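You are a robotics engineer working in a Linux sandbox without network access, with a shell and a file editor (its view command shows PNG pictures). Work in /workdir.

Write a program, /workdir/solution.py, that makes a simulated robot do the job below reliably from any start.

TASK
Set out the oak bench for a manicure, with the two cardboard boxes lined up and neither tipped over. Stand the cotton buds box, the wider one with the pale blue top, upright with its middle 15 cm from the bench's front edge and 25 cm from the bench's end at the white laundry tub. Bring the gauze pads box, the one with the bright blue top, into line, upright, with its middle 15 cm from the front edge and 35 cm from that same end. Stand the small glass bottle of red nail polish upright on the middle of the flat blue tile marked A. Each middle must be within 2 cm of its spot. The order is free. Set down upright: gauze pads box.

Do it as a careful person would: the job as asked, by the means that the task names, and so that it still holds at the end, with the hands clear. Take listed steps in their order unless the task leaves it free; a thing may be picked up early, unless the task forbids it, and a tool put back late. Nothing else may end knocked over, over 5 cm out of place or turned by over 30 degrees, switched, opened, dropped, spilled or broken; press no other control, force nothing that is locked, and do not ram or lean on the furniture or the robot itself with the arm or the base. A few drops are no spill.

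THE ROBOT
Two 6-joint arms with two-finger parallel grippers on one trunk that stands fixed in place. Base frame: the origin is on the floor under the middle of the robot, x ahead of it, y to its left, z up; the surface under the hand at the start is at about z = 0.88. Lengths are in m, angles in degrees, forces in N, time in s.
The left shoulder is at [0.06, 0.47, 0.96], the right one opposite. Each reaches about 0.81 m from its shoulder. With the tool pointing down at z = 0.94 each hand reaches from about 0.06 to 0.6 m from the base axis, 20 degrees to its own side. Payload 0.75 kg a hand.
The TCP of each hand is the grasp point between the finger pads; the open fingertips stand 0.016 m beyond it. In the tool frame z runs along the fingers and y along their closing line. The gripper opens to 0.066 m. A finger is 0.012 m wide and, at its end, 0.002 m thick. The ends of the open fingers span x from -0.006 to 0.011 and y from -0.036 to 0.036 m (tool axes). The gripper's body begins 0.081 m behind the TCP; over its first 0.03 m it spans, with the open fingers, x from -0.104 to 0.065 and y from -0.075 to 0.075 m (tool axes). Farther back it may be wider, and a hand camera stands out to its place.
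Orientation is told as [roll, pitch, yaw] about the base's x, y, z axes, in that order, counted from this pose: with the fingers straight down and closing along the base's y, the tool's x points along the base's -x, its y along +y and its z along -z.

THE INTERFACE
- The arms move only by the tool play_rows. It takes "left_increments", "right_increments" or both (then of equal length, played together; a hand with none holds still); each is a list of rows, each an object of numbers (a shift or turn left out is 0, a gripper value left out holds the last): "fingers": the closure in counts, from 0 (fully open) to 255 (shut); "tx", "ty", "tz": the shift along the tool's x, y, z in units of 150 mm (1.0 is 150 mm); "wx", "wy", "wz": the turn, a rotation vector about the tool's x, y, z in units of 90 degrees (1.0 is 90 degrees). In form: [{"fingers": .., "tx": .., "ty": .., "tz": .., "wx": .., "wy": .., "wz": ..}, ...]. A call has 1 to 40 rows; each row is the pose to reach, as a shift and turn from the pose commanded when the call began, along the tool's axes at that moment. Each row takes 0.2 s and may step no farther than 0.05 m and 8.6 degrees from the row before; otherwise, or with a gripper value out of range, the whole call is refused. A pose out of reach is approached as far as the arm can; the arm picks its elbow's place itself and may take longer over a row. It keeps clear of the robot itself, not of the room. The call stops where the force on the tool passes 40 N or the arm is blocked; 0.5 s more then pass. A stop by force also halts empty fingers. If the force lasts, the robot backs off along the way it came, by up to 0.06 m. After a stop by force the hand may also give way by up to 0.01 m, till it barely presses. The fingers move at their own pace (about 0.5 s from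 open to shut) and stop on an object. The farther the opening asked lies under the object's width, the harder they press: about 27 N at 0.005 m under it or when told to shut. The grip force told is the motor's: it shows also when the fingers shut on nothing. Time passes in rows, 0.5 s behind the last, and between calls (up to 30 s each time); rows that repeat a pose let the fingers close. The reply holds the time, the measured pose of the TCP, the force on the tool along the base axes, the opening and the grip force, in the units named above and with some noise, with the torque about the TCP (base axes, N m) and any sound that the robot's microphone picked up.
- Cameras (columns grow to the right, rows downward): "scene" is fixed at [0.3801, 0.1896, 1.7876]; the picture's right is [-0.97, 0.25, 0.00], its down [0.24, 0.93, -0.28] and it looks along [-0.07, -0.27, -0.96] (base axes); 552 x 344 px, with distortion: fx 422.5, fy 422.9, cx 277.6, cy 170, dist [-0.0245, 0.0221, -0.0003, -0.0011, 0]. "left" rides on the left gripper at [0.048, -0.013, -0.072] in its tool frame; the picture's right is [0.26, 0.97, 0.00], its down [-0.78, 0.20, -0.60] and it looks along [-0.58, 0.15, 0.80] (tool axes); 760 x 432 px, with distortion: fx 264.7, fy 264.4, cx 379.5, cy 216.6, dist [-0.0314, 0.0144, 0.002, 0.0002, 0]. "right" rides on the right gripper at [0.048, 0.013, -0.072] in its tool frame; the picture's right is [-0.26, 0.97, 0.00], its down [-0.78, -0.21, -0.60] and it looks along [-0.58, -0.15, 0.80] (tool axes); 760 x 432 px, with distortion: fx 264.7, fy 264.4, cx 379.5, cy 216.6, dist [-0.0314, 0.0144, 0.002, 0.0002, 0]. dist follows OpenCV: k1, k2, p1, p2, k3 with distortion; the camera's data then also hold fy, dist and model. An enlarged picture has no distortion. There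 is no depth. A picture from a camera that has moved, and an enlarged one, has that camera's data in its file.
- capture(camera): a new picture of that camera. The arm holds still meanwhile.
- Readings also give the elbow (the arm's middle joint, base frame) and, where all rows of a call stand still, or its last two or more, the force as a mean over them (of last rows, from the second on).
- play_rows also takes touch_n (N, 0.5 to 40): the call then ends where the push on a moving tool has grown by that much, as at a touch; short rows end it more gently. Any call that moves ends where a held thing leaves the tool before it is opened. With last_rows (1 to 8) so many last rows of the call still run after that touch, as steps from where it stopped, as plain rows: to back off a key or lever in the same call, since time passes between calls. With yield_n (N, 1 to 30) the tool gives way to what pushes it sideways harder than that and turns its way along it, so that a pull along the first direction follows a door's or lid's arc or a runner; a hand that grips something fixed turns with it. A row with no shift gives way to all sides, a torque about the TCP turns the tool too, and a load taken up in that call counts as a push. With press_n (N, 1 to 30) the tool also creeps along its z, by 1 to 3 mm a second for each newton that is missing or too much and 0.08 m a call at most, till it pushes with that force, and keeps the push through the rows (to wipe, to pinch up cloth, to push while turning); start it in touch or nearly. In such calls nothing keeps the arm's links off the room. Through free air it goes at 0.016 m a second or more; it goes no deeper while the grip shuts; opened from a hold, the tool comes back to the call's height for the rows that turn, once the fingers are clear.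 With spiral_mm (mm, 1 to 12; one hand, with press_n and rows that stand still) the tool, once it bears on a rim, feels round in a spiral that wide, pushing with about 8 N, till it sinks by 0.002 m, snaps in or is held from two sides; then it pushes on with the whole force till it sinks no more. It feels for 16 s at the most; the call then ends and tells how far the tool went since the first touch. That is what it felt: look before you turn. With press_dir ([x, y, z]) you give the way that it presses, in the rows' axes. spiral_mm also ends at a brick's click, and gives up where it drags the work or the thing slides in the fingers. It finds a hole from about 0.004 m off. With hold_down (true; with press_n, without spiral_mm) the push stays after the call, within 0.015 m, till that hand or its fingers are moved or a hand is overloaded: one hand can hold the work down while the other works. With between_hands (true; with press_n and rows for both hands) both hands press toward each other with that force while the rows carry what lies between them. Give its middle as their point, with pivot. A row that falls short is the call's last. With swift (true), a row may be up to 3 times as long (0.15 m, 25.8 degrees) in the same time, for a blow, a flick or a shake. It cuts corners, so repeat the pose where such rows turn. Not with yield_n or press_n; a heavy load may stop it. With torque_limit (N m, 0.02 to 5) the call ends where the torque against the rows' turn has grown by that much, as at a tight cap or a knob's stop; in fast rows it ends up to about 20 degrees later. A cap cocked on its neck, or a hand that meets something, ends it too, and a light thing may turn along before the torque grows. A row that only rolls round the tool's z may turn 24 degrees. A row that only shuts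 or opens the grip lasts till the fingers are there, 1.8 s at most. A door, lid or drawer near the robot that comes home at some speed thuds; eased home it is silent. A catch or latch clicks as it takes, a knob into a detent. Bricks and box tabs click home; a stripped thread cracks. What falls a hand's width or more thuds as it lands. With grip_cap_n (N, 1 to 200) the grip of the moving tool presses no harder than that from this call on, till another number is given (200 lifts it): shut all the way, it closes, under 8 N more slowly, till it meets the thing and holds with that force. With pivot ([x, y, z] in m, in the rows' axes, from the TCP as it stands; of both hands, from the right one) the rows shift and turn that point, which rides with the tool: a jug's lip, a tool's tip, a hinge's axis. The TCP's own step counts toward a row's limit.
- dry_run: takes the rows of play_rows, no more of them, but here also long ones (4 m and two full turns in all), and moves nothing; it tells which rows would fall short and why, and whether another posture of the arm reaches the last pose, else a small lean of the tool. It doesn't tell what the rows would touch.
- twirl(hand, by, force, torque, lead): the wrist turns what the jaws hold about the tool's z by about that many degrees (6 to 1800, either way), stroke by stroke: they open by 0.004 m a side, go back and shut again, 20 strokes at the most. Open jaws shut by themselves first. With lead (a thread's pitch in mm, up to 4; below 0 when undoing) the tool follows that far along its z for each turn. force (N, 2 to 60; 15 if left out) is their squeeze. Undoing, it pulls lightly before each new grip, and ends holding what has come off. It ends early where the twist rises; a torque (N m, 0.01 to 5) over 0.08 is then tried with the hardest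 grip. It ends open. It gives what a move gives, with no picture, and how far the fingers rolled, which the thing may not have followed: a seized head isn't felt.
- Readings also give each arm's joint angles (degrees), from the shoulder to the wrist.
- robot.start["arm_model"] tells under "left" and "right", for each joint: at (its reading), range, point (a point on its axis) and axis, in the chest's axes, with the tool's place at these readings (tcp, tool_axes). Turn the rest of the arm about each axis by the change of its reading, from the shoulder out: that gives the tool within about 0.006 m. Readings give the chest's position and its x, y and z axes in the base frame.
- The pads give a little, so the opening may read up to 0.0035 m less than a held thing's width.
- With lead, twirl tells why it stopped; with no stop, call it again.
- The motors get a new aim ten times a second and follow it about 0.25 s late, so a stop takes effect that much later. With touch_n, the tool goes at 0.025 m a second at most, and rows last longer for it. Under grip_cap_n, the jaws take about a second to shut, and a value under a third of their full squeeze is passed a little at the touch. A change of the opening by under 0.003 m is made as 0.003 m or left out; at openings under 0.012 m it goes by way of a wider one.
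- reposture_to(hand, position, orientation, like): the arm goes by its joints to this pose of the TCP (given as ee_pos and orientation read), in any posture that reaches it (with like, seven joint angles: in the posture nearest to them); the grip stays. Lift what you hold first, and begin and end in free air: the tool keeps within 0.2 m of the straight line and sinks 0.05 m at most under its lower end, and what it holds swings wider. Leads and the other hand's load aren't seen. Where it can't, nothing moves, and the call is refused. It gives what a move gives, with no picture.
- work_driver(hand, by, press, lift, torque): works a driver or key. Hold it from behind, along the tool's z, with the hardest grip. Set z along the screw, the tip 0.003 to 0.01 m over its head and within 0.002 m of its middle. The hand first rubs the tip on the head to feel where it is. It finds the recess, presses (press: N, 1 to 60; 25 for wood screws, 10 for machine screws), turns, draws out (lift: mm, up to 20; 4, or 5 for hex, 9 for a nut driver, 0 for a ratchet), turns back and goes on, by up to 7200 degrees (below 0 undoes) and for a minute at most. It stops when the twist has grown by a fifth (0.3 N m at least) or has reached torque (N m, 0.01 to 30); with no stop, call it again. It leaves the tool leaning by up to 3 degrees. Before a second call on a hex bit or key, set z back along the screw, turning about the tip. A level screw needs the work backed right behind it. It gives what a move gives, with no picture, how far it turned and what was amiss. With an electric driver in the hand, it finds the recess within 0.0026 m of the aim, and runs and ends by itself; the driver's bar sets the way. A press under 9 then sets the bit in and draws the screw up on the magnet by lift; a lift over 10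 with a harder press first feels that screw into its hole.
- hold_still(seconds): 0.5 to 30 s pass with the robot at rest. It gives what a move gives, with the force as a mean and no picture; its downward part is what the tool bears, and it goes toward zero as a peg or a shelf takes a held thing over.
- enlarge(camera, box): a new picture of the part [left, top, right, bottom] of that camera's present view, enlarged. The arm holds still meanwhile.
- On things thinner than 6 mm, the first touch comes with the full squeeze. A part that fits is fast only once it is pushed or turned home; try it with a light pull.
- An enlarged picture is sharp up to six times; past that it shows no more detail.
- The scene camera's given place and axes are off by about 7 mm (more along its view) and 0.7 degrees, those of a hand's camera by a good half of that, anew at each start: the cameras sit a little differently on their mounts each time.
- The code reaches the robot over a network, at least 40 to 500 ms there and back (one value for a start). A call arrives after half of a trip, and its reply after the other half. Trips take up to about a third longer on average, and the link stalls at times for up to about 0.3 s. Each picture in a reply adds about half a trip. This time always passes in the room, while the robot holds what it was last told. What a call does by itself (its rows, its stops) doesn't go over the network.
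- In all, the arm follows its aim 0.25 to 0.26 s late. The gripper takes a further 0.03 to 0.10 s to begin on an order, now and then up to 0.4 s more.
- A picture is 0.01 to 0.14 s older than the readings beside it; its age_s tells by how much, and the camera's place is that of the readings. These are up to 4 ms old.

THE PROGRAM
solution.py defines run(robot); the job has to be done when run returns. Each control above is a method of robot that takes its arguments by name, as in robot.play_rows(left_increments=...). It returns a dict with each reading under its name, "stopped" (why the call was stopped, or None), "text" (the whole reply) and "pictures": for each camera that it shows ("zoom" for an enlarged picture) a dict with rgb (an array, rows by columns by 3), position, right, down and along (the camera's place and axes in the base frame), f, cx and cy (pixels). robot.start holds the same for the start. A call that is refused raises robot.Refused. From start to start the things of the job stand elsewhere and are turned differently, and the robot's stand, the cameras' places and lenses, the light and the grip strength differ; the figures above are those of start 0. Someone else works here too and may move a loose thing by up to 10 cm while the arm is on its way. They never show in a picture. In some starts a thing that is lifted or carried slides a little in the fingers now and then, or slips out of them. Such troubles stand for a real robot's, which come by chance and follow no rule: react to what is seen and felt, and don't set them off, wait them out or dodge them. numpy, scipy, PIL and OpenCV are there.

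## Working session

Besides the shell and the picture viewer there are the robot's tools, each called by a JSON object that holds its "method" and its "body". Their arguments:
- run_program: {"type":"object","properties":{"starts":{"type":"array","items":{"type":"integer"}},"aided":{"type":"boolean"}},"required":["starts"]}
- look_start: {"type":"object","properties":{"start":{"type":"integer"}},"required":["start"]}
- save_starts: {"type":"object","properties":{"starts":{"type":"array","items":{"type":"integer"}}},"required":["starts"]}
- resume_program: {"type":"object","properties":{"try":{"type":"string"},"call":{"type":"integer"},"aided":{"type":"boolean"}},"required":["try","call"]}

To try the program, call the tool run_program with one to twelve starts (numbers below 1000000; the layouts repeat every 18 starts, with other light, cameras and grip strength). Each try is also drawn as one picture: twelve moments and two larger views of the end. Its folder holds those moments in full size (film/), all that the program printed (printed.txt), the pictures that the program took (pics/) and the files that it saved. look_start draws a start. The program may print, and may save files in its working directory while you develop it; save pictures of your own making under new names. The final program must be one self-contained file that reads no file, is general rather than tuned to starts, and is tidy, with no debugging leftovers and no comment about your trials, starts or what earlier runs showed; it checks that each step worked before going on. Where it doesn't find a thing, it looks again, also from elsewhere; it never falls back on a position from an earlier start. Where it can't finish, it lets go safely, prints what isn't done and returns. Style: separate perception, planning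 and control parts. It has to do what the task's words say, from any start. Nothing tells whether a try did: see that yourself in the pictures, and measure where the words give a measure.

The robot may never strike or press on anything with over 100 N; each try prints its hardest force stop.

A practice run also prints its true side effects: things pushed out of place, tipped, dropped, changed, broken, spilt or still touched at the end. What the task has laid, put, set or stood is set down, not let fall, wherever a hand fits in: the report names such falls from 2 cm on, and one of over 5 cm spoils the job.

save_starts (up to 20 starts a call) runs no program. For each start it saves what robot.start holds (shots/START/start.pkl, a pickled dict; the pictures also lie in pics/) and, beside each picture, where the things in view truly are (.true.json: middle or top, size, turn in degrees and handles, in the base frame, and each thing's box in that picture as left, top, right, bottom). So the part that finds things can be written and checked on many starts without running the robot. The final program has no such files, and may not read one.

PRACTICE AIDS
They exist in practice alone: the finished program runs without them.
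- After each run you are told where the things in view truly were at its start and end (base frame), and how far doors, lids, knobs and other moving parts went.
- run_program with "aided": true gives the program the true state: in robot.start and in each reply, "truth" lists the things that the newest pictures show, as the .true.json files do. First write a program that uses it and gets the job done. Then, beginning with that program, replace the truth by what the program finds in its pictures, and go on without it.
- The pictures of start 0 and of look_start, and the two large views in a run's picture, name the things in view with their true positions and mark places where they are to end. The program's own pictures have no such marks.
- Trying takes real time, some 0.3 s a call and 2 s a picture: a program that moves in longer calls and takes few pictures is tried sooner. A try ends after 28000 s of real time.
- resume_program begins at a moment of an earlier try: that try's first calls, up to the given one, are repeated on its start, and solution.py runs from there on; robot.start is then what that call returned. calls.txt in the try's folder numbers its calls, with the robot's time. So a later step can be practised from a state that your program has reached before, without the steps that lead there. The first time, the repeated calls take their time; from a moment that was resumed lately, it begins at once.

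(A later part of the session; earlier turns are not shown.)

```bash
cd /workdir && cat src/00_head.py src/60_job.py
```

```text
"""Sets out the oak bench for a manicure.

Perception fits the outlines of the things and of the bench's edges to the pictures, and keeps
one estimate of where they stand and of how far the cameras and hands are from their readings.
Planning picks an order, a grip and a low way across the bench for each thing.
Control moves the arms, guides each grasp by the hand's camera and checks every step.
"""
import contextlib
import copy
import itertools
from dataclasses import dataclass, replace

import cv2
import numpy as np
from scipy import sparse
from scipy.linalg import block_diag
from scipy.optimize import least_squares
from scipy.sparse.csgraph import dijkstra
from scipy.spatial import KDTree
from scipy.spatial.transform import Rotation

# ---------------------------------------------------------------------------------------------
# The job, its things and the robot's hands (metres, radians, base frame)
# ---------------------------------------------------------------------------------------------

HANDS = ("left", "right")
BENCH_Z = 0.88
BENCH_THICKNESS = 0.03
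UP = np.array([0.0, 0.0, 1.0])
DEGREE = np.radians(1.0)


@dataclass(frozen=True)
class Thing:
    """A thing of the job. Its own frame lies at the middle of its foot, x along its length."""
    name: str
    shape: str
    size: tuple
    colour: str


COTTON = Thing("cotton buds box", "box", (0.100, 0.040, 0.080), "pale")
GAUZE = Thing("gauze pads box", "box", (0.085, 0.040, 0.085), "bright")
BOTTLE = Thing("nail polish bottle", "bottle", (0.030, 0.030, 0.073), "red")
TILE = Thing("tile", "tile", (0.052, 0.052, 0.014), "bright")
THINGS = (COTTON, GAUZE, BOTTLE, TILE)

# The least turn after which a shape looks the same again.
SYMMETRY = {"box": np.pi, "tile": np.pi / 2, "bottle": 1e-6}

# Where the boxes belong: distance from the bench's front edge and from its end at the tub.
SPOTS = {COTTON: (0.15, 0.25), GAUZE: (0.15, 0.35)}
TOLERANCE = 0.02

# The bottle's profile as (radius, height) rings.
BOTTLE_BODY = ((0.0140, 0.0005), (0.0150, 0.0030), (0.0150, 0.0260), (0.0135, 0.0292), (0.0100, 0.0318))
BOTTLE_CAP = ((0.0095, 0.0400), (0.0092, 0.0728))

FULL_OPENING = 0.066
# The middle of the flat pads lies this far beyond the TCP. Behind them the fingers taper apart.
PAD_Z = 0.010
# Corners of the finger on the tool's +y side, with y counted from half the opening.
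FINGER = np.array([[0.0172, 0.0222, -0.030], [0.0080, 0.0023, 0.016], [0.0080, 0.0003, 0.016],
                   [-0.0020, 0.0003, 0.016], [-0.0202, 0.0052, -0.036], [-0.0020, 0.0023, 0.016],
                   [-0.0180, 0.0222, -0.030], [0.0230, 0.0052, -0.036],
                   [0.0240, 0.0070, -0.055], [0.0240, 0.0240, -0.055],
                   [0.0200, 0.0070, -0.075], [0.0200, 0.0240, -0.075],
                   [-0.0200, 0.0070, -0.075], [-0.0200, 0.0240, -0.075]])
# Blocks of the hand behind the fingers, as (least corner, greatest corner) in the tool frame.
HAND_BLOCKS = np.array([[[-0.020, -0.075, -0.103], [0.020, 0.075, -0.075]],
                        [[0.020, -0.022, -0.105], [0.065, 0.022, -0.068]],
                        [[-0.104, -0.024, -0.145], [-0.040, 0.024, -0.088]],
                        [[-0.035, -0.032, -0.230], [0.035, 0.032, -0.100]]])
WRIST_Z = -0.2


# ---------------------------------------------------------------------------------------------
# Geometry
# ---------------------------------------------------------------------------------------------

TOOL_DOWN = np.diag([-1.0, 1.0, -1.0])


def unit(v):
    return v / np.maximum(np.linalg.norm(v, axis=-1, keepdims=True), 1e-12)


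def wrap(angle, period=2 * np.pi):
    return (angle + period / 2) % period - period / 2


def turn(rotvec):
    return cv2.Rodrigues(np.asarray(rotvec, float))[0]


def rotvec_of(axes):
    return Rotation.from_matrix(axes).as_rotvec()


def yawed(angle):
    return turn([0.0, 0.0, angle])


def pitched(angle):
    return turn([0.0, angle, 0.0])


@dataclass(frozen=True, eq=False)
class Frame:
    """A place and three axes (the columns of a rotation matrix)."""
    origin: np.ndarray
    axes: np.ndarray

    def to_base(self, points):
        return points @ self.axes.T + self.origin

    def to_own(self, points):
        return (points - self.origin) @ self.axes

    def inverse(self):
        return Frame(-self.origin @ self.axes, self.axes.T)

    def __matmul__(self, other):
        return Frame(self.to_base(other.origin), self.axes @ other.axes)

    def nudged(self, shift, rotvec=(0.0, 0.0, 0.0)):
        """This frame shifted and turned about its origin, both along the base's axes."""
        return Frame(self.origin + shift, turn(rotvec) @ self.axes)


def apart(a, b):
    """The distance and the angle between two frames."""
    return np.linalg.norm(a.origin - b.origin), np.linalg.norm(rotvec_of(b.axes @ a.axes.T))


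def between(a, b, share):
    return a.nudged(share * (b.origin - a.origin), share * rotvec_of(b.axes @ a.axes.T))


def standing(pose, foot=BENCH_Z):
    """The frame of something that stands upright at pose = (x, y, yaw)."""
    return Frame(np.array([pose[0], pose[1], foot]), yawed(pose[2]))


def pose_of(frame):
    return np.array([*frame.origin[:2], np.arctan2(frame.axes[1, 0], frame.axes[0, 0])])


def foot_height(thing, place, tile):
    """The bottle stands on the tile where it is over it; all else stands on the bench."""
    on_tile = thing is BOTTLE and tile is not None and np.linalg.norm(place[:2] - tile[:2]) < 0.028
    return BENCH_Z + TILE.size[2] * on_tile


def placed(thing, pose, layout):
    """The frame of a thing that stands at `pose` among the things of a layout."""
    return standing(pose, foot_height(thing, pose, layout.get(TILE)))


def lattice(*axes):
    return np.stack(np.meshgrid(*axes, indexing="ij"), axis=-1).reshape(-1, len(axes))


def span(half, step):
    return np.arange(-round(half / step), round(half / step) + 1) * step


def read_tool(reply, hand):
    axes = Rotation.from_euler("xyz", reply[hand + "_orientation"], degrees=True).as_matrix()
    return Frame(np.array(reply[hand + "_ee_pos"], float), axes @ TOOL_DOWN)


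def rings(profile, count=24):
    angles = np.linspace(0, 2 * np.pi, count, endpoint=False)
    return np.array([[r * np.cos(a), r * np.sin(a), z] for r, z in profile for a in angles])


def corners(thing, margin=0.0):
    """Points in the thing's own frame whose convex hull is its shape, grown by a margin."""
    length, width, height = thing.size
    signs = np.array([[1, 1, 1], [-1, 1, 1], [-1, -1, 1], [1, -1, 1]])
    if thing.shape == "bottle":
        points = rings(BOTTLE_BODY + BOTTLE_CAP)
    elif thing.shape == "box":
        points = np.vstack([signs * [length / 2, width / 2, z] for z in (0.0, height)])
    else:
        rounded = [[length / 2 - a, width / 2 - b, z]
                   for a, b in ((0.0, 0.004), (0.004, 0.0), (0.0012, 0.0012))
                   for z in (0.002, height - 0.002)]
        rounded += [[length / 2 - 0.002, width / 2 - 0.002, z] for z in (0.0, height)]
        points = np.vstack([signs * point for point in rounded])
    return points + (points - UP * height / 2) * 2 * margin / np.array(thing.size)


def finger_corners(side, opening):
    return (FINGER + [0.0, opening / 2, 0.0]) * [1, side, 1]


def both_fingers(opening):
    return [finger_corners(side, opening) for side in (-1, 1)]


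def block_corners(block):
    return np.array(list(itertools.product(*block.T)))


# ---------------------------------------------------------------------------------------------
# Control: looking, and the steps of the job
# ---------------------------------------------------------------------------------------------

PARKED = {"left": Frame(np.array([0.30, 0.50, 1.12]), TOOL_DOWN),
          "right": Frame(np.array([0.28, -0.42, 1.12]), TOOL_DOWN)}
LOOKOUTS = [(hand, Frame(np.array(place), yawed(heading * DEGREE) @ TOOL_DOWN)) for hand, place, heading in (
    ("right", (0.33, -0.25, 1.12), -70), ("right", (0.30, -0.15, 1.12), 0), ("right", (0.36, -0.20, 1.12), 60),
    ("left", (0.30, 0.15, 1.12), 0), ("left", (0.36, 0.32, 1.12), -70))]
ALL_PARTS = {*THINGS, *BENCH_EDGES}
NEEDS = {BOTTLE: {BOTTLE, TILE}, COTTON: {COTTON, *BENCH_EDGES}, GAUZE: {GAUZE, *BENCH_EDGES}}
CLOSE_ENOUGH = 0.012
LEAST_SLIDE, MOST_SLIDE = 0.002, 0.007
HOVER = 0.008
MOST_TRIES = 10


@dataclass(frozen=True, eq=False)
class Load:
    """A thing in a hand, with the tool's frame in the thing's own frame as taken and as last seen."""
    thing: Thing
    hand: str
    taken: Frame
    grip: Frame


class Job:
    """Sets out the things one at a time, looking before and after each step."""

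    def __init__(self, robot):
        self.rig = Rig(robot)
        self.arms = {hand: Arm(self.rig, hand) for hand in HANDS}
        self.scene = Picture(robot.start["pictures"]["scene"])
        self.survey = Survey(self.scene)
        self.load = None
        self.failures = []
        self.tries = dict.fromkeys(ORDER, 0)

    # Looking

    def _mount(self, hand, data):
        picture, tool = Picture(data), self.arms[hand].tool
        return locate_hand_camera(picture, tool) or tool.inverse() @ picture.given

    def _take_in(self, camera, data):
        load, hulls = self.load, []
        if load:
            hull = load.grip.to_own(corners(load.thing, 0.005))
            if camera == "scene":
                hulls = [self.survey.true_tool(load.hand, self.arms[load.hand].tool).to_base(hull)]
            elif camera == load.hand:
                hulls = [hull]
        if camera == "scene":
            view = scene_view(self.survey, data, self.rig.reply, hulls)
        else:
            view = hand_view(self.survey, camera, data, self.rig.reply, hulls)
        return self.survey.take_in(view, load and load.thing)

    def look(self, camera):
        return self._take_in(camera, self.rig.picture(camera))

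    def look_closely(self, places):
        """Looks at an enlarged part of the scene camera's view that holds the given places."""
        scene = self.scene
        points = (np.array([place[:2] for place in places])[:, None] + lattice(*[[-0.09, 0.09]] * 2)).reshape(-1, 2)
        pixels = scene.project(scene.given, np.column_stack([points, np.full(len(points), BENCH_Z + 0.04)]))
        box = np.clip([pixels.min(axis=0), pixels.max(axis=0)], 0, [scene.width, scene.height]).astype(int)
        if (box[1] - box[0]).min() < 20:
            return set()
        return self._take_in("scene", self.rig.picture("scene", box.ravel().tolist()))

    def park(self):
        for hand, arm in self.arms.items():
            if apart(arm.tool, PARKED[hand])[0] > 0.03:
                arm.travel(PARKED[hand])

    def survey_bench(self):
        """With the hands clear, finds all things anew. Whatever does not show is forgotten."""
        self.park()
        seen = self.look("scene") | self.survey.known.difference(THINGS)
        if not seen >= set(THINGS):
            seen |= self.look_closely([*self.survey.layout().values(), (0.35, -0.2), (0.58, 0.25)])
        for thing in set(THINGS) - seen:
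            self.survey.forget(thing)
        for hand, tool in LOOKOUTS:
            if seen >= ALL_PARTS:
                break
            self.arms[hand].travel(tool)
            seen |= self.look(hand)
            self.arms[hand].travel(PARKED[hand])

    def planner(self):
        linkages = {hand: arm.linkage for hand, arm in self.arms.items()}
        return Planner(linkages, self.survey.layout(), self.survey.pose(BENCH), self.survey.clutter, self.failures)

    # Moving one thing

    def _refreshed(self, move):
        """The move with its start brought up to date, provided that the thing has stayed there."""
        pose, thing = self.survey.pose(move.thing), move.thing
        if pose is None:
            raise Setback(f"the {thing.name} is no longer where it was")
        twist = wrap(pose[2] - move.start[2], SYMMETRY[thing.shape])
        if np.linalg.norm(pose[:2] - move.start[:2]) > 0.02 or abs(twist) > 12 * DEGREE:
            raise Setback(f"the {thing.name} is no longer where it was")
        return replace(move, start=np.array([*pose[:2], move.start[2] + twist]))

    def _grip_reading(self, move, back):
        tool = placed(move.thing, move.start, self.survey.layout()) @ move.grip
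        return self.survey.reading_for(move.hand, backed_off(tool, back))

    def _sighted(self, move):
        """The move brought up to date with a look from its hand."""
        if not any(move.thing in self.look(move.hand) for _ in range(2)):
            raise Setback(f"the {move.thing.name} does not show in front of the hand")
        return self._refreshed(move)

    def close_in(self, move):
        """Brings the open fingers round a thing by sight. Returns the move with its true start."""
        arm = self.arms[move.hand]
        arm.travel(self._grip_reading(move, STAND_OFF))
        move = self._sighted(move)
        for _ in range(4):
            aim = self._grip_reading(move, 0.055)
            arm.go(aim, stride=0.015)
            move = self._sighted(move)
            if apart(aim, self._grip_reading(move, 0.055))[0] < 0.005:
                break
        else:
            raise Setback(f"the {move.thing.name} does not stay in its place")
        arm.go(self._grip_reading(move, 0.0), stride=0.015)
        self.look(move.hand)
        move = self._refreshed(move)
        arm.settle(self._grip_reading(move, 0.0), (0.004, 0.002, 0.004))
        return move

    def grasp(self, move):
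        arm, thing = self.arms[move.hand], move.thing
        arm.set_fingers(SHUT)
        grip = placed(thing, move.start, self.survey.layout()).inverse() @ self.survey.true_tool(move.hand, arm.tool)
        grip = replace(grip, origin=grip.origin * [1, 0, 1])
        self.load = Load(thing, move.hand, grip, grip)
        self.survey.forget(thing)
        self._feel_load()

    def _feel_load(self):
        load = self.load
        width = 2 * BOTTLE_CAP[0][0] if load.thing is BOTTLE else load.thing.size[1]
        if not self.arms[load.hand].holds(width):
            self.load = None
            raise Setback(f"the {load.thing.name} is not between the fingers")

    def _look_at_load(self):
        """Looks how the load sits in the fingers, and past it. Returns the grip seen, or None."""
        self._feel_load()
        load, mount = self.load, self.survey.mounts[self.load.hand]
        data = self.rig.picture(load.hand)
        picture = Picture(data)
        if load.thing is BOTTLE:
            picture = picture.without(mount, both_fingers(self.arms[load.hand].opening), 3)
        grip = grip_in_view(picture, mount, load.thing, load.taken)
        self.load = replace(load, grip=grip or load.grip)
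        self._take_in(load.hand, data)
        return grip

    def _see_load(self):
        """Tells whether the load sits as it was taken. Any change is looked at again.

        A bottle that no longer shows in the fingers has slid down to the bench: it is no longer a load.
        """
        for _ in range(3):
            last, grip = self.load.grip, self._look_at_load()
            if grip is not None and apart(grip, last)[0] < LEAST_SLIDE:
                break
        if grip is None and self.load.thing is BOTTLE:
            self.load = None
            raise Setback(f"the {BOTTLE.name} has slid out of the grip")
        return grip is not None and apart(grip, self.load.taken)[0] < MOST_SLIDE

    def _load_frame(self):
        load = self.load
        return self.survey.true_tool(load.hand, self.arms[load.hand].tool) @ load.grip.inverse()

    def _holding(self, frame):
        """The reading at which the load stands at `frame`."""
        return self.survey.reading_for(self.load.hand, frame @ self.load.grip)

    def carry(self, move):
        """Lifts the load a little and takes it over its destination. Returns the move with its true end.

        At each stop on the way it looks at the load and at what lies ahead.
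        """
        arm, here = self.arms[move.hand], move.start
        leg = self.planner().carry_way(move, here)[:1]
        for _ in range(14):
            arm.go(*map(self._holding, leg), stride=0.015)
            arm.settle(self._holding(leg[-1]), (0.004, 0.004, 0.004), free=False)
            here = pose_of(leg[-1])
            if np.linalg.norm(here[:2] - move.end[:2]) > 0.045:
                self.look("scene")
            if not self._see_load():
                raise Setback(f"the {move.thing.name} no longer shows where the fingers took it")
            planner = self.planner()
            move = planner.redirected(move)
            if np.linalg.norm(here[:2] - move.end[:2]) < 0.008:
                return move
            leg = next_leg(move.thing, planner.carry_way(move, here))
        raise Setback(f"the place for the {move.thing.name} keeps changing")

    def set_down(self, pose):
        """Lowers the load at a pose close by until it is borne, and lets go."""
        load, arm = self.load, self.arms[self.load.hand]
        now, rest = self._load_frame(), placed(load.thing, pose, self.survey.layout())
        if apart(now, rest)[0] > HOVER:
            hover = rest.nudged(UP * HOVER)
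            raised = now.nudged(UP * max(0.0, hover.origin[2] - now.origin[2]))
            arm.go(self._holding(raised), self._holding(hover), stride=0.008, free=False)
            self._see_load()
            if self._load_frame().origin[2] > rest.origin[2] + 0.003:
                arm.settle(self._holding(hover), (0.004, 0.003, 0.004), free=False)
        for depth in (0.003, 0.006):
            arm.go(self._holding(rest.nudged(-UP * depth)), stride=0.004, free=False)
            self._feel_load()
            if self._load_frame().origin[2] < rest.origin[2] + 0.002:
                break
        self.survey.expect(load.thing, pose)
        self.load = None
        arm.set_fingers(OPEN)

    def clear_hands(self):
        """Sets down whatever is still held, opens the fingers and draws them back from the bench.

        Fingers that have shut on nothing rise first, so as not to sweep what has slipped out of them.
        """
        if self.load:
            with contextlib.suppress(Setback):
                self._feel_load()
                self.set_down(self.planner().resting_place(self.load.thing, self._load_frame()))
            self.load = None
        for arm in self.arms.values():
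            if arm.opening < 0.005:
                arm.go(arm.tool.nudged(UP * 0.035), stride=0.015)
            if arm.opening < FULL_OPENING - 0.003:
                arm.set_fingers(OPEN)
            if arm.tool.origin[2] < BENCH_Z + 0.12:
                arm.go(backed_off(arm.tool, STAND_OFF), stride=0.015)

    # The whole job

    def undone(self, tolerance):
        layout, bench = self.survey.layout(), self.survey.pose(BENCH)
        return [thing for thing in ORDER if not is_set_out(thing, layout, bench, tolerance)]

    def next_move(self):
        ready = [thing for thing in self.undone(CLOSE_ENOUGH)
                 if self.survey.known >= NEEDS[thing] and self.tries[thing] < MOST_TRIES]
        return self.planner().next_move(ready)

    def make(self, move):
        self.tries[move.thing] += 1
        try:
            move = self.close_in(move)
            self.grasp(move)
            move = self.carry(move)
            self.set_down(move.end)
        except Setback:
            self.failures.append(move)
            raise

    def do(self):
        pictures = self.rig.robot.start["pictures"]
        for hand in HANDS:
            self.survey.mounts[hand] = self._mount(hand, pictures[hand])
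        for camera in ("scene", *HANDS):
            self._take_in(camera, pictures[camera])
        for moves_left in range(len(ORDER) * MOST_TRIES, -1, -1):
            try:
                self.clear_hands()
                self.survey_bench()
                move = self.next_move() if moves_left else None
                if move is None:
                    break
                self.make(move)
            except Setback as setback:
                print(f"Setback: {setback}.")
        for thing in self.undone(TOLERANCE):
            print(f"Not done: the {thing.name} is not on its spot.")


def run(robot):
    Job(robot).do()
```

```bash
cd /workdir && cat src/40_plan.py src/50_arm.py
```

```text
# ---------------------------------------------------------------------------------------------
# Planning: goals, grips and ways across the bench
# ---------------------------------------------------------------------------------------------

CARRY_HEIGHT = 0.017
OVER_TILE = TILE.size[2] + 0.011
GATE = (TILE.size[0] + BOTTLE.size[0]) / 2 + 0.013
STAND_OFF = 0.09
LEAST_GAP = 0.003
RELAY_COST = 5.0
ORDER = (BOTTLE, COTTON, GAUZE)


@dataclass(frozen=True, eq=False)
class Move:
    """One pick and place. The grip is the tool's frame in the thing's own frame."""
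    thing: Thing
    hand: str
    grip: Frame
    start: np.ndarray
    end: np.ndarray
    cost: float
    to_goal: bool = True


def filled(low, high, spacing):
    return lattice(*[np.linspace(a, b, int(np.ceil((b - a) / spacing)) + 1) for a, b in zip(low, high)])


def hand_points(opening):
    """Points all over the hand, in the tool frame."""
    points = [np.unique((finger[:, None] + finger).reshape(-1, 3) / 2, axis=0) for finger in both_fingers(opening)]
    return np.vstack(points + [filled(*block, 0.025) for block in HAND_BLOCKS])


def thing_points(thing):
    """Points all round a thing's sides, in its own frame."""
    if thing is BOTTLE:
        return rings([(thing.size[0] / 2, z) for z in np.linspace(0.0, thing.size[2], 5)], 12)
    half = np.array(thing.size) * [0.5, 0.5, 0.0]
    points = filled(-half, half + UP * thing.size[2], 0.022)
    return points[np.isclose(np.abs(points[:, :2]), half[:2]).any(axis=1)]


def gap_to(points, thing, frame):
    """The least distance of points (along the last axis but one) from the block that holds a thing."""
    half = np.array(thing.size) / 2
    beyond = np.abs(frame.to_own(points) - UP * half[2]) - half
    return (np.linalg.norm(np.maximum(beyond, 0), axis=-1) + np.minimum(beyond.max(axis=-1), 0)).min(axis=-1)


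def backed_off(tool, distance):
    """A tool drawn back along its fingers, and a little upward."""
    return tool.nudged(distance * (0.15 * UP - tool.axes[:, 2]))


def grips_for(thing):
    """(cost, grip) pairs: the fingers close across the thing's y and lean along its x.

    The pads sit so low that a thing that slides down from its carrying height stays between them.
    """
    if thing.shape == "bottle":
        holds = [(lean, 0.0, 0.049) for lean in range(15, 61, 5)]
    else:
        holds = [(lean, offset, thing.size[2] - 0.030) for lean in range(0, 51, 7) for offset in span(0.033, 0.011)]
    grips = []
    for lean, offset, height in holds:
        axes = pitched(-lean * DEGREE) @ TOOL_DOWN
        grips.append((excess(lean, 45) + excess(abs(offset), 0.014),
                      Frame(np.array([offset, 0.0, height]) - PAD_Z * axes[:, 2], axes)))
    return grips


def goal_of(thing, layout, bench):
    """Where a thing belongs: the bottle on the tile, a box lengthwise along the front edge."""
    if thing is BOTTLE:
        return layout[TILE].copy()
    return np.array([*standing(bench).to_base(np.array([*SPOTS[thing], 0.0]))[:2], bench[2] + np.pi / 2])


def is_set_out(thing, layout, bench, tolerance):
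    if thing not in layout or thing is BOTTLE and TILE not in layout:
        return False
    error = layout[thing] - goal_of(thing, layout, bench)
    return np.linalg.norm(error[:2]) < tolerance and abs(wrap(error[2], SYMMETRY[thing.shape])) < 10 * DEGREE


class Planner:
    """Plans for one layout of the things."""

    OPEN_HAND = hand_points(FULL_OPENING)

    def __init__(self, linkages, layout, bench, clutter, failures):
        self.linkages, self.layout, self.bench, self.failures = linkages, layout, bench, failures
        self.frames = {thing: placed(thing, pose, layout) for thing, pose in layout.items()}
        self.clutter_gaps = cv2.distanceTransform((~clutter).astype(np.uint8), cv2.DIST_L2, 3) * CELL

    def _free_room(self, places):
        """How far the bench is bare round each of some places."""
        cells = np.clip(np.round((places - GRID[0, 0]) / CELL).astype(int), 0, np.array(GRID.shape[:2]) - 1)
        return self.clutter_gaps[tuple(cells.T)]

    def _gap(self, points, ignored):
        gaps = [gap_to(points, thing, frame) for thing, frame in self.frames.items() if thing not in ignored]
        return np.min(gaps + [np.ones(points.shape[:-2])], axis=0)

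    def _room_for(self, thing, pose):
        """How much room a thing would have at a pose."""
        ignored = (thing, TILE) if thing is BOTTLE else (thing,)
        return self._gap(placed(thing, pose, self.layout).to_base(thing_points(thing)), ignored)

    def destination(self, thing):
        """The goal; for a box, shifted a little away from its neighbour's so that the two never rub."""
        goal = goal_of(thing, self.layout, self.bench)
        if thing is BOTTLE:
            return goal
        away = unit(goal - goal_of(GAUZE if thing is COTTON else COTTON, self.layout, self.bench))
        choices = [goal + shift * away for shift in (0.003, 0.005, 0.007, 0.009)]
        return next((pose for pose in choices if self._room_for(thing, pose) > 0.012), choices[-1])

    def stance_cost(self, thing, hand, grip, pose, lenient=False):
        """The cost of reaching in to hold a thing that stands at a pose."""
        frame = placed(thing, pose, self.layout)
        tool = frame @ grip
        strain = max(self.linkages[hand].strain(station, lenient)
                     for station in (tool, tool.nudged(UP * CARRY_HEIGHT), backed_off(tool, STAND_OFF)))
        if np.isinf(strain):
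            return np.inf
        points = np.vstack([backed_off(tool, back).to_base(self.OPEN_HAND) for back in (0.0, 0.03, 0.06)])
        points = points[points[:, 2] < BENCH_Z + 0.11]
        gap = min(self._gap(points, (thing,)), gap_to(points, thing, frame), points[:, 2].min() - BENCH_Z - 0.012)
        return strain + excess(0.012 - gap, 0.004) if gap > (0.0 if lenient else LEAST_GAP) else np.inf

    def _yaws(self, thing, hand, pose):
        """The yaws that describe a thing at a pose equally well, and so the sides to come from."""
        if thing.shape == "box":
            return [wrap(pose[2]), wrap(pose[2] + np.pi)]
        x, y = pose[:2] - self.linkages[hand].shoulder[:2]
        return np.arctan2(y, x) + span(45 * DEGREE, 15 * DEGREE)

    def _stances(self, thing, pose, grips):
        """For each hand and grip that works at a pose: its (cost, pose) from the best side."""
        stances = {}
        for hand, (_, grip) in itertools.product(HANDS, grips):
            poses = [np.array([*pose[:2], yaw]) for yaw in self._yaws(thing, hand, pose)]
            costs = [self.stance_cost(thing, hand, grip, choice) for choice in poses]
            if np.isfinite(min(costs)):
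                stances[hand, grip] = (min(costs), poses[np.argmin(costs)])
        return stances

    def _fresh_grips(self, thing):
        """The thing's grips, with those made dearer that have already failed where it now stands."""
        failed = [move.grip for move in self.failures
                  if move.thing is thing and np.linalg.norm(move.start[:2] - self.layout[thing][:2]) < 0.015]
        return [(cost + sum(apart(grip, other)[1] < 9 * DEGREE for other in failed), grip)
                for cost, grip in grips_for(thing)]

    @staticmethod
    def _cheapest(thing, grips, picks, places):
        moves = [Move(thing, hand, grip, picks[hand, grip][1], places[hand, grip][1],
                      cost + picks[hand, grip][0] + places[hand, grip][0])
                 for hand, (cost, grip) in itertools.product(HANDS, grips)
                 if (hand, grip) in picks and (hand, grip) in places]
        return min(moves, key=lambda move: move.cost, default=None)

    def _spare_spots(self, thing):
        """Poses on bare bench, clear of the other things, about where both hands reach."""
        places = lattice(self.bench[0] + np.arange(0.10, 0.30, 0.045), span(0.12, 0.04))
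        poses = [np.array([*place, self.bench[2] + np.pi / 2])
                 for place in places[self._free_room(places) > thing.size[0] / 2]]
        return [pose for pose in poses
                if self._gap(standing(pose).to_base(thing_points(thing)), (thing,)) > 0.025]

    def next_move(self, undone):
        """The move to make next: to a goal if that is easy, else by way of a spare spot. None if stuck."""
        options, moves = {}, []
        for thing in undone:
            grips, goal = self._fresh_grips(thing), self.destination(thing)
            picks, places = self._stances(thing, self.layout[thing], grips), {}
            if self._room_for(thing, goal) > LEAST_GAP:
                places = self._stances(thing, goal, grips)
            options[thing] = (grips, picks, places)
            direct = self._cheapest(thing, grips, picks, places)
            if direct and direct.cost < RELAY_COST:
                return direct
            moves += [direct] if direct else []
            moves += self._relays(thing, grips, picks, places) if places else []
            if moves and min(move.cost for move in moves) < 2 * RELAY_COST:
                break
        if not moves:
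            moves = [move for thing, (grips, picks, _) in options.items() for move in self._relays(thing, grips, picks)]
        return min(moves, key=lambda move: move.cost, default=None)

    def _relays(self, thing, grips, picks, places=None):
        """Moves to spare spots, each with the cost of going on from there to `places`, if given."""
        moves = []
        for spot in self._spare_spots(thing):
            if np.linalg.norm(spot[:2] - self.layout[thing][:2]) < 0.03:
                continue
            stances = self._stances(thing, spot, grips)
            legs = [self._cheapest(thing, grips, picks, stances)]
            legs += [self._cheapest(thing, grips, stances, places)] if places else []
            if all(legs):
                length = sum(np.linalg.norm(leg.end[:2] - leg.start[:2]) for leg in legs)
                moves.append(replace(legs[0], cost=sum(leg.cost for leg in legs) + 3 * length + 2, to_goal=False))
        return moves

    def redirected(self, move):
        """A move under way, with its end brought up to date or, if that has become unfit, replaced."""
        thing = move.thing
        ends = [(move.end, False)]
        if move.to_goal:
            ends = [(self.destination(thing), True)] if thing is not BOTTLE or TILE in self.layout else []
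        spares = sorted(self._spare_spots(thing), key=lambda spot: np.linalg.norm(spot[:2] - move.end[:2]))
        for end, to_goal in ends + [(spot, False) for spot in [move.start, *spares]]:
            yaw = move.end[2] + wrap(end[2] - move.end[2], SYMMETRY[thing.shape])
            for pose in [np.array([*end[:2], choice]) for choice in (yaw, *self._yaws(thing, move.hand, end))]:
                if (abs(wrap(pose[2] - move.end[2])) < np.pi / 2 and self._room_for(thing, pose) > LEAST_GAP
                        and np.isfinite(self.stance_cost(thing, move.hand, move.grip, pose, lenient=True))):
                    return replace(move, end=pose, to_goal=to_goal)
        return replace(move, end=move.start, to_goal=False)

    def resting_place(self, thing, frame):
        """Where to put down a thing held at `frame` without more ado: right there, but not on the tile's edge."""
        pose = pose_of(frame)
        if thing is BOTTLE and TILE in self.layout and frame.origin[2] > BENCH_Z + TILE.size[2] / 2:
            if gap_to(standing(pose).origin[None], TILE, self.frames[TILE]) < BOTTLE.size[0] / 2 + LEAST_GAP:
                pose[:2] = self.layout[TILE][:2]
        return pose

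    def _gates(self, move, start):
        """The places by which a move may come to its end, and a fee for each.

        The bottle goes onto the tile over the middle of a side, best along the closing line:
        should it slide down on the rim, the pads then keep it from toppling.
        """
        if move.thing is not BOTTLE or not move.to_goal or np.linalg.norm(start[:2] - move.end[:2]) < GATE - 0.006:
            return move.end[None, :2], np.zeros(1)
        sides = self.layout[TILE][2] + np.arange(4) * np.pi / 2
        return move.end[:2] + GATE * np.column_stack([np.cos(sides), np.sin(sides)]), np.cos(sides - move.end[2]) ** 2

    def _carry_level(self, thing, place):
        """The height of a held thing's foot: so low that, if it slides down, it stays between the fingers."""
        distance = np.linalg.norm(place - self.layout[TILE][:2]) if thing is BOTTLE and TILE in self.layout else np.inf
        return BENCH_Z + np.interp(distance, [GATE + 0.002, GATE + 0.025], [OVER_TILE, CARRY_HEIGHT])

    def carry_way(self, move, start):
        """The frames that the held thing passes, just over the bench and round all that stands on it."""
        thing, end = move.thing, move.end

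        def yaw_at(places):
            gone, left = (np.linalg.norm(places - pose[:2], axis=-1) for pose in (start, end))
            return start[2] + wrap(end[2] - start[2]) * gone / np.maximum(gone + left, 1e-9)

        def carried(points, places):
            spun = (points[:, 0] + 1j * points[:, 1]) * np.exp(1j * yaw_at(places))[:, None]
            flat = np.stack([spun.real, spun.imag], axis=-1) + places[:, None]
            return np.dstack([flat, np.broadcast_to(BENCH_Z + points[:, 2], spun.shape)])

        low, high = np.minimum(start, end)[:2] - 0.14, np.maximum(start, end)[:2] + 0.14
        gates, fees = self._gates(move, start)
        places = np.vstack([start[:2], gates, GRID[((GRID > low) & (GRID < high)).all(axis=2)]])
        tool = move.grip.nudged(UP * CARRY_HEIGHT)
        points = np.vstack([thing_points(thing), tool.to_base(hand_points(thing.size[1]))])
        gaps = self._gap(carried(points[points[:, 2] < 0.11], places), (thing,))
        wrists = carried(tool.to_base(UP * WRIST_Z)[None], places)[:, 0]
        stretch = np.linalg.norm(wrists - self.linkages[move.hand].shoulder, axis=1)
        tolls = (1 + excess(0.035 - gaps, 0.01) + excess(0.008 - gaps, 0.0005) + excess(stretch - 0.56, 0.005)
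                 + excess(0.04 - self._free_room(places), 0.02) + excess(self.bench[0] + 0.09 - places[:, 0], 0.01))
        way = np.vstack([cheapest_way(places, tolls, fees), end[:2]])
        return [standing([*place, yaw], self._carry_level(thing, place)) for place, yaw in zip(way, yaw_at(way))]


def cheapest_way(places, tolls, fees):
    """A smooth line over places that each take a toll by the metre.

    It leads from the first place to one of those that follow it in the list and have a fee.
    """
    a, b = KDTree(places).query_pairs(2.3 * CELL, output_type="ndarray").T
    weights = np.linalg.norm(places[a] - places[b], axis=1) * (tolls[a] + tolls[b]) + 1e-9
    graph = sparse.coo_matrix((weights, (a, b)), shape=(len(places),) * 2)
    costs, toward_start = dijkstra(graph, directed=False, indices=0, return_predecessors=True)
    route = [1 + np.argmin(costs[1:1 + len(fees)] + fees)]
    while route[-1]:
        route.append(max(0, toward_start[route[-1]]))
    way = places[route[::-1]]
    for _ in range(2):
        way[1:-1] = (way[:-2] + 2 * way[1:-1] + way[2:]) / 4
    return way


def next_leg(thing, way):
    """A way up to its next stop. The bottle stops just before and just after the tile's rim, never over it."""
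    stops = (0.0, 0.014, GATE, 0.15, 0.27) if thing is BOTTLE else (0.0, 0.05, 0.16, 0.27)
    steps = [apart(a, b)[0] for a, b in zip(way, way[1:])]
    left = np.append(np.cumsum(steps[::-1])[::-1], 0.0)
    stop = max((stop for stop in stops if stop < left[0] - 0.007), default=0.0)
    last = np.argmax(left <= stop + 1e-6)
    return [*way[1:last], between(way[last - 1], way[last], (left[last - 1] - stop) / steps[last - 1])]


# ---------------------------------------------------------------------------------------------
# Control: the arms
# ---------------------------------------------------------------------------------------------

TRAVEL_Z = 1.045
SAG = 0.007
SHUT, OPEN = 255, 0
GRIP_FORCE = 10.0


class Setback(Exception):
    """A step did not go as planned."""


class Rig:
    """The robot, and its latest readings."""

    def __init__(self, robot):
        self.robot, self.reply = robot, robot.start

    def act(self, control, **arguments):
        try:
            self.reply = getattr(self.robot, control)(**arguments)
        except self.robot.Refused as refusal:
            raise Setback(f"a move was refused ({refusal})") from refusal
        return self.reply

    def picture(self, camera, box=None):
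        if box is None:
            return self.robot.capture(camera=camera)["pictures"][camera]
        return self.robot.enlarge(camera=camera, box=box)["pictures"]["zoom"]


def paced(stations, stride):
    """Frames along a line of stations, at most `stride` apart, and closer at its start and end."""
    spans = [max(np.array(apart(a, b)) / [stride, 6 * DEGREE]) + 1e-9 for a, b in zip(stations, stations[1:])]
    marks = np.concatenate([[0.0], np.cumsum(spans)])
    steps = np.array([0.35, 0.7] + [1.0] * max(0, int(np.ceil(marks[-1] - 1.9))) + [0.6, 0.25])
    frames = []
    for mark in np.cumsum(steps) / steps.sum() * marks[-1]:
        k = min(np.searchsorted(marks, mark), len(spans)) - 1
        frames.append(between(stations[k], stations[k + 1], (mark - marks[k]) / spans[k]))
    return frames


class Arm:
    """Brings a hand to given readings.

    Each soft joint comes to rest off its command by a lag that depends on the way it last
    turned. The commands make up for these lags, which are measured anew after each free move.
    """

    def __init__(self, rig, hand):
        start = rig.robot.start
        chest = Frame(np.array(start["chest position"]), np.array(start["chest axes"]).T)
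        self.rig, self.hand = rig, hand
        self.linkage = Linkage(start["arm_model"][hand], chest)
        self.rising_lags = np.radians([-0.1, 0.2, -0.1, -0.15, -0.3, -0.15])
        self.falling_lags = np.radians([0.15, 1.9, 0.85, 0.1, 0.35, 0.25])
        self.rising = np.ones(6, bool)
        self.command = None

    @property
    def tool(self):
        return read_tool(self.rig.reply, self.hand)

    @property
    def opening(self):
        return self.rig.reply[self.hand + "_grip_width"]

    def holds(self, width):
        """Tells whether the fingers press on something of about that width."""
        return abs(self.opening - width + 0.002) < 0.006 and self.rig.reply[self.hand + "_grasp_force"] > 2.0

    def _lag_scales(self, tool):
        """The shoulder's lag in lifting grows with the arm's overhang."""
        overhang = np.linalg.norm((tool.to_base(UP * WRIST_Z) - self.linkage.shoulder)[:2])
        return np.where(self.rising, 1.0, [1.0, overhang / 0.4, 1.0, 1.0, 1.0, 1.0])

    def _anchor(self):
        """Makes the commanded pose known, by commanding one that keeps the hand about where it is."""
        reply, command = self.rig.reply, self.tool.nudged(UP * SAG)
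        self.rig.act("reposture_to", hand=self.hand, position=command.origin.tolist(),
                     orientation=reply[self.hand + "_orientation"], like=reply[self.hand + "_joint angles"])
        self.command = command

    def _commands_for(self, tools):
        """The commands that lead through `tools`, and how far each joint then has last run."""
        reached, command = self.linkage.angles(self.tool), self.linkage.angles(self.command)
        commands, runs = [self.command], np.zeros(6)
        for tool in tools:
            change = self.linkage.angles(tool) - reached
            goes_on = (change > 0) == self.rising
            turning = np.abs(change) > np.where(goes_on, 0.04, 0.12) * DEGREE
            runs = np.where(turning, runs * goes_on + np.abs(change), runs)
            self.rising = np.where(turning, change > 0, self.rising)
            reached = reached + change * turning
            lags = np.where(self.rising, self.rising_lags, self.falling_lags) * self._lag_scales(tool)
            command = np.where(turning, reached - lags, command)
            last, target = commands[-1], self.linkage.tool(command)
            count = int(max(np.array(apart(last, target)) / [0.048, 8.3 * DEGREE])) + 1
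            commands += [between(last, target, (k + 1) / count) for k in range(count)]
        return commands[1:], runs

    def _row_to(self, command):
        step = self.command.inverse() @ command
        values = np.concatenate([step.origin / 0.15, rotvec_of(step.axes) / (np.pi / 2)])
        return dict(zip(("tx", "ty", "tz", "wx", "wy", "wz"), values.tolist()))

    def _play(self, rows, **options):
        reply = self.rig.act("play_rows", **{self.hand + "_increments": rows}, **options)
        if reply["stopped"] or any("out of reach" in name for name in reply):
            self.command = None
            raise Setback(f"the {self.hand} arm stopped short ({reply['stopped'] or 'out of reach'})")

    def follow(self, tools, free=True):
        """Passes through readings, one a row. The move is free unless it ends against something."""
        if self.command is None:
            self._anchor()
        commands, runs = self._commands_for(tools)
        commands.append(commands[-1])
        for first in range(0, len(commands), 40):
            batch = commands[first:first + 40]
            self._play([self._row_to(command) for command in batch])
            self.command = batch[-1]
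        if free:
            lags = (self.linkage.angles(self.tool) - self.linkage.angles(self.command)) / self._lag_scales(self.tool)
            weights = 0.7 * (runs > 0.5 * DEGREE)
            for known, side in ((self.rising_lags, self.rising), (self.falling_lags, ~self.rising)):
                known += weights * side * np.clip(lags - known, -DEGREE, DEGREE)

    def go(self, *stations, stride=0.03, free=True):
        self.follow(paced([self.tool, *stations], stride), free)

    def settle(self, tool, tolerances, free=True):
        """Corrects what is left between the reading and a pose close by, given tolerances along its axes."""
        for _ in range(2):
            if (np.abs(tool.to_own(self.tool.origin)) > tolerances).any() or apart(self.tool, tool)[1] > 1.5 * DEGREE:
                self.follow([tool], free)

    def travel(self, tool):
        """Goes to a pose by a way well over the things on the bench."""
        self.go(*[station.nudged(UP * max(0.0, TRAVEL_Z - station.origin[2])) for station in (self.tool, tool)], tool)

    def set_fingers(self, closure):
        self._play([{"fingers": closure}] * 2, grip_cap_n=GRIP_FORCE)
```

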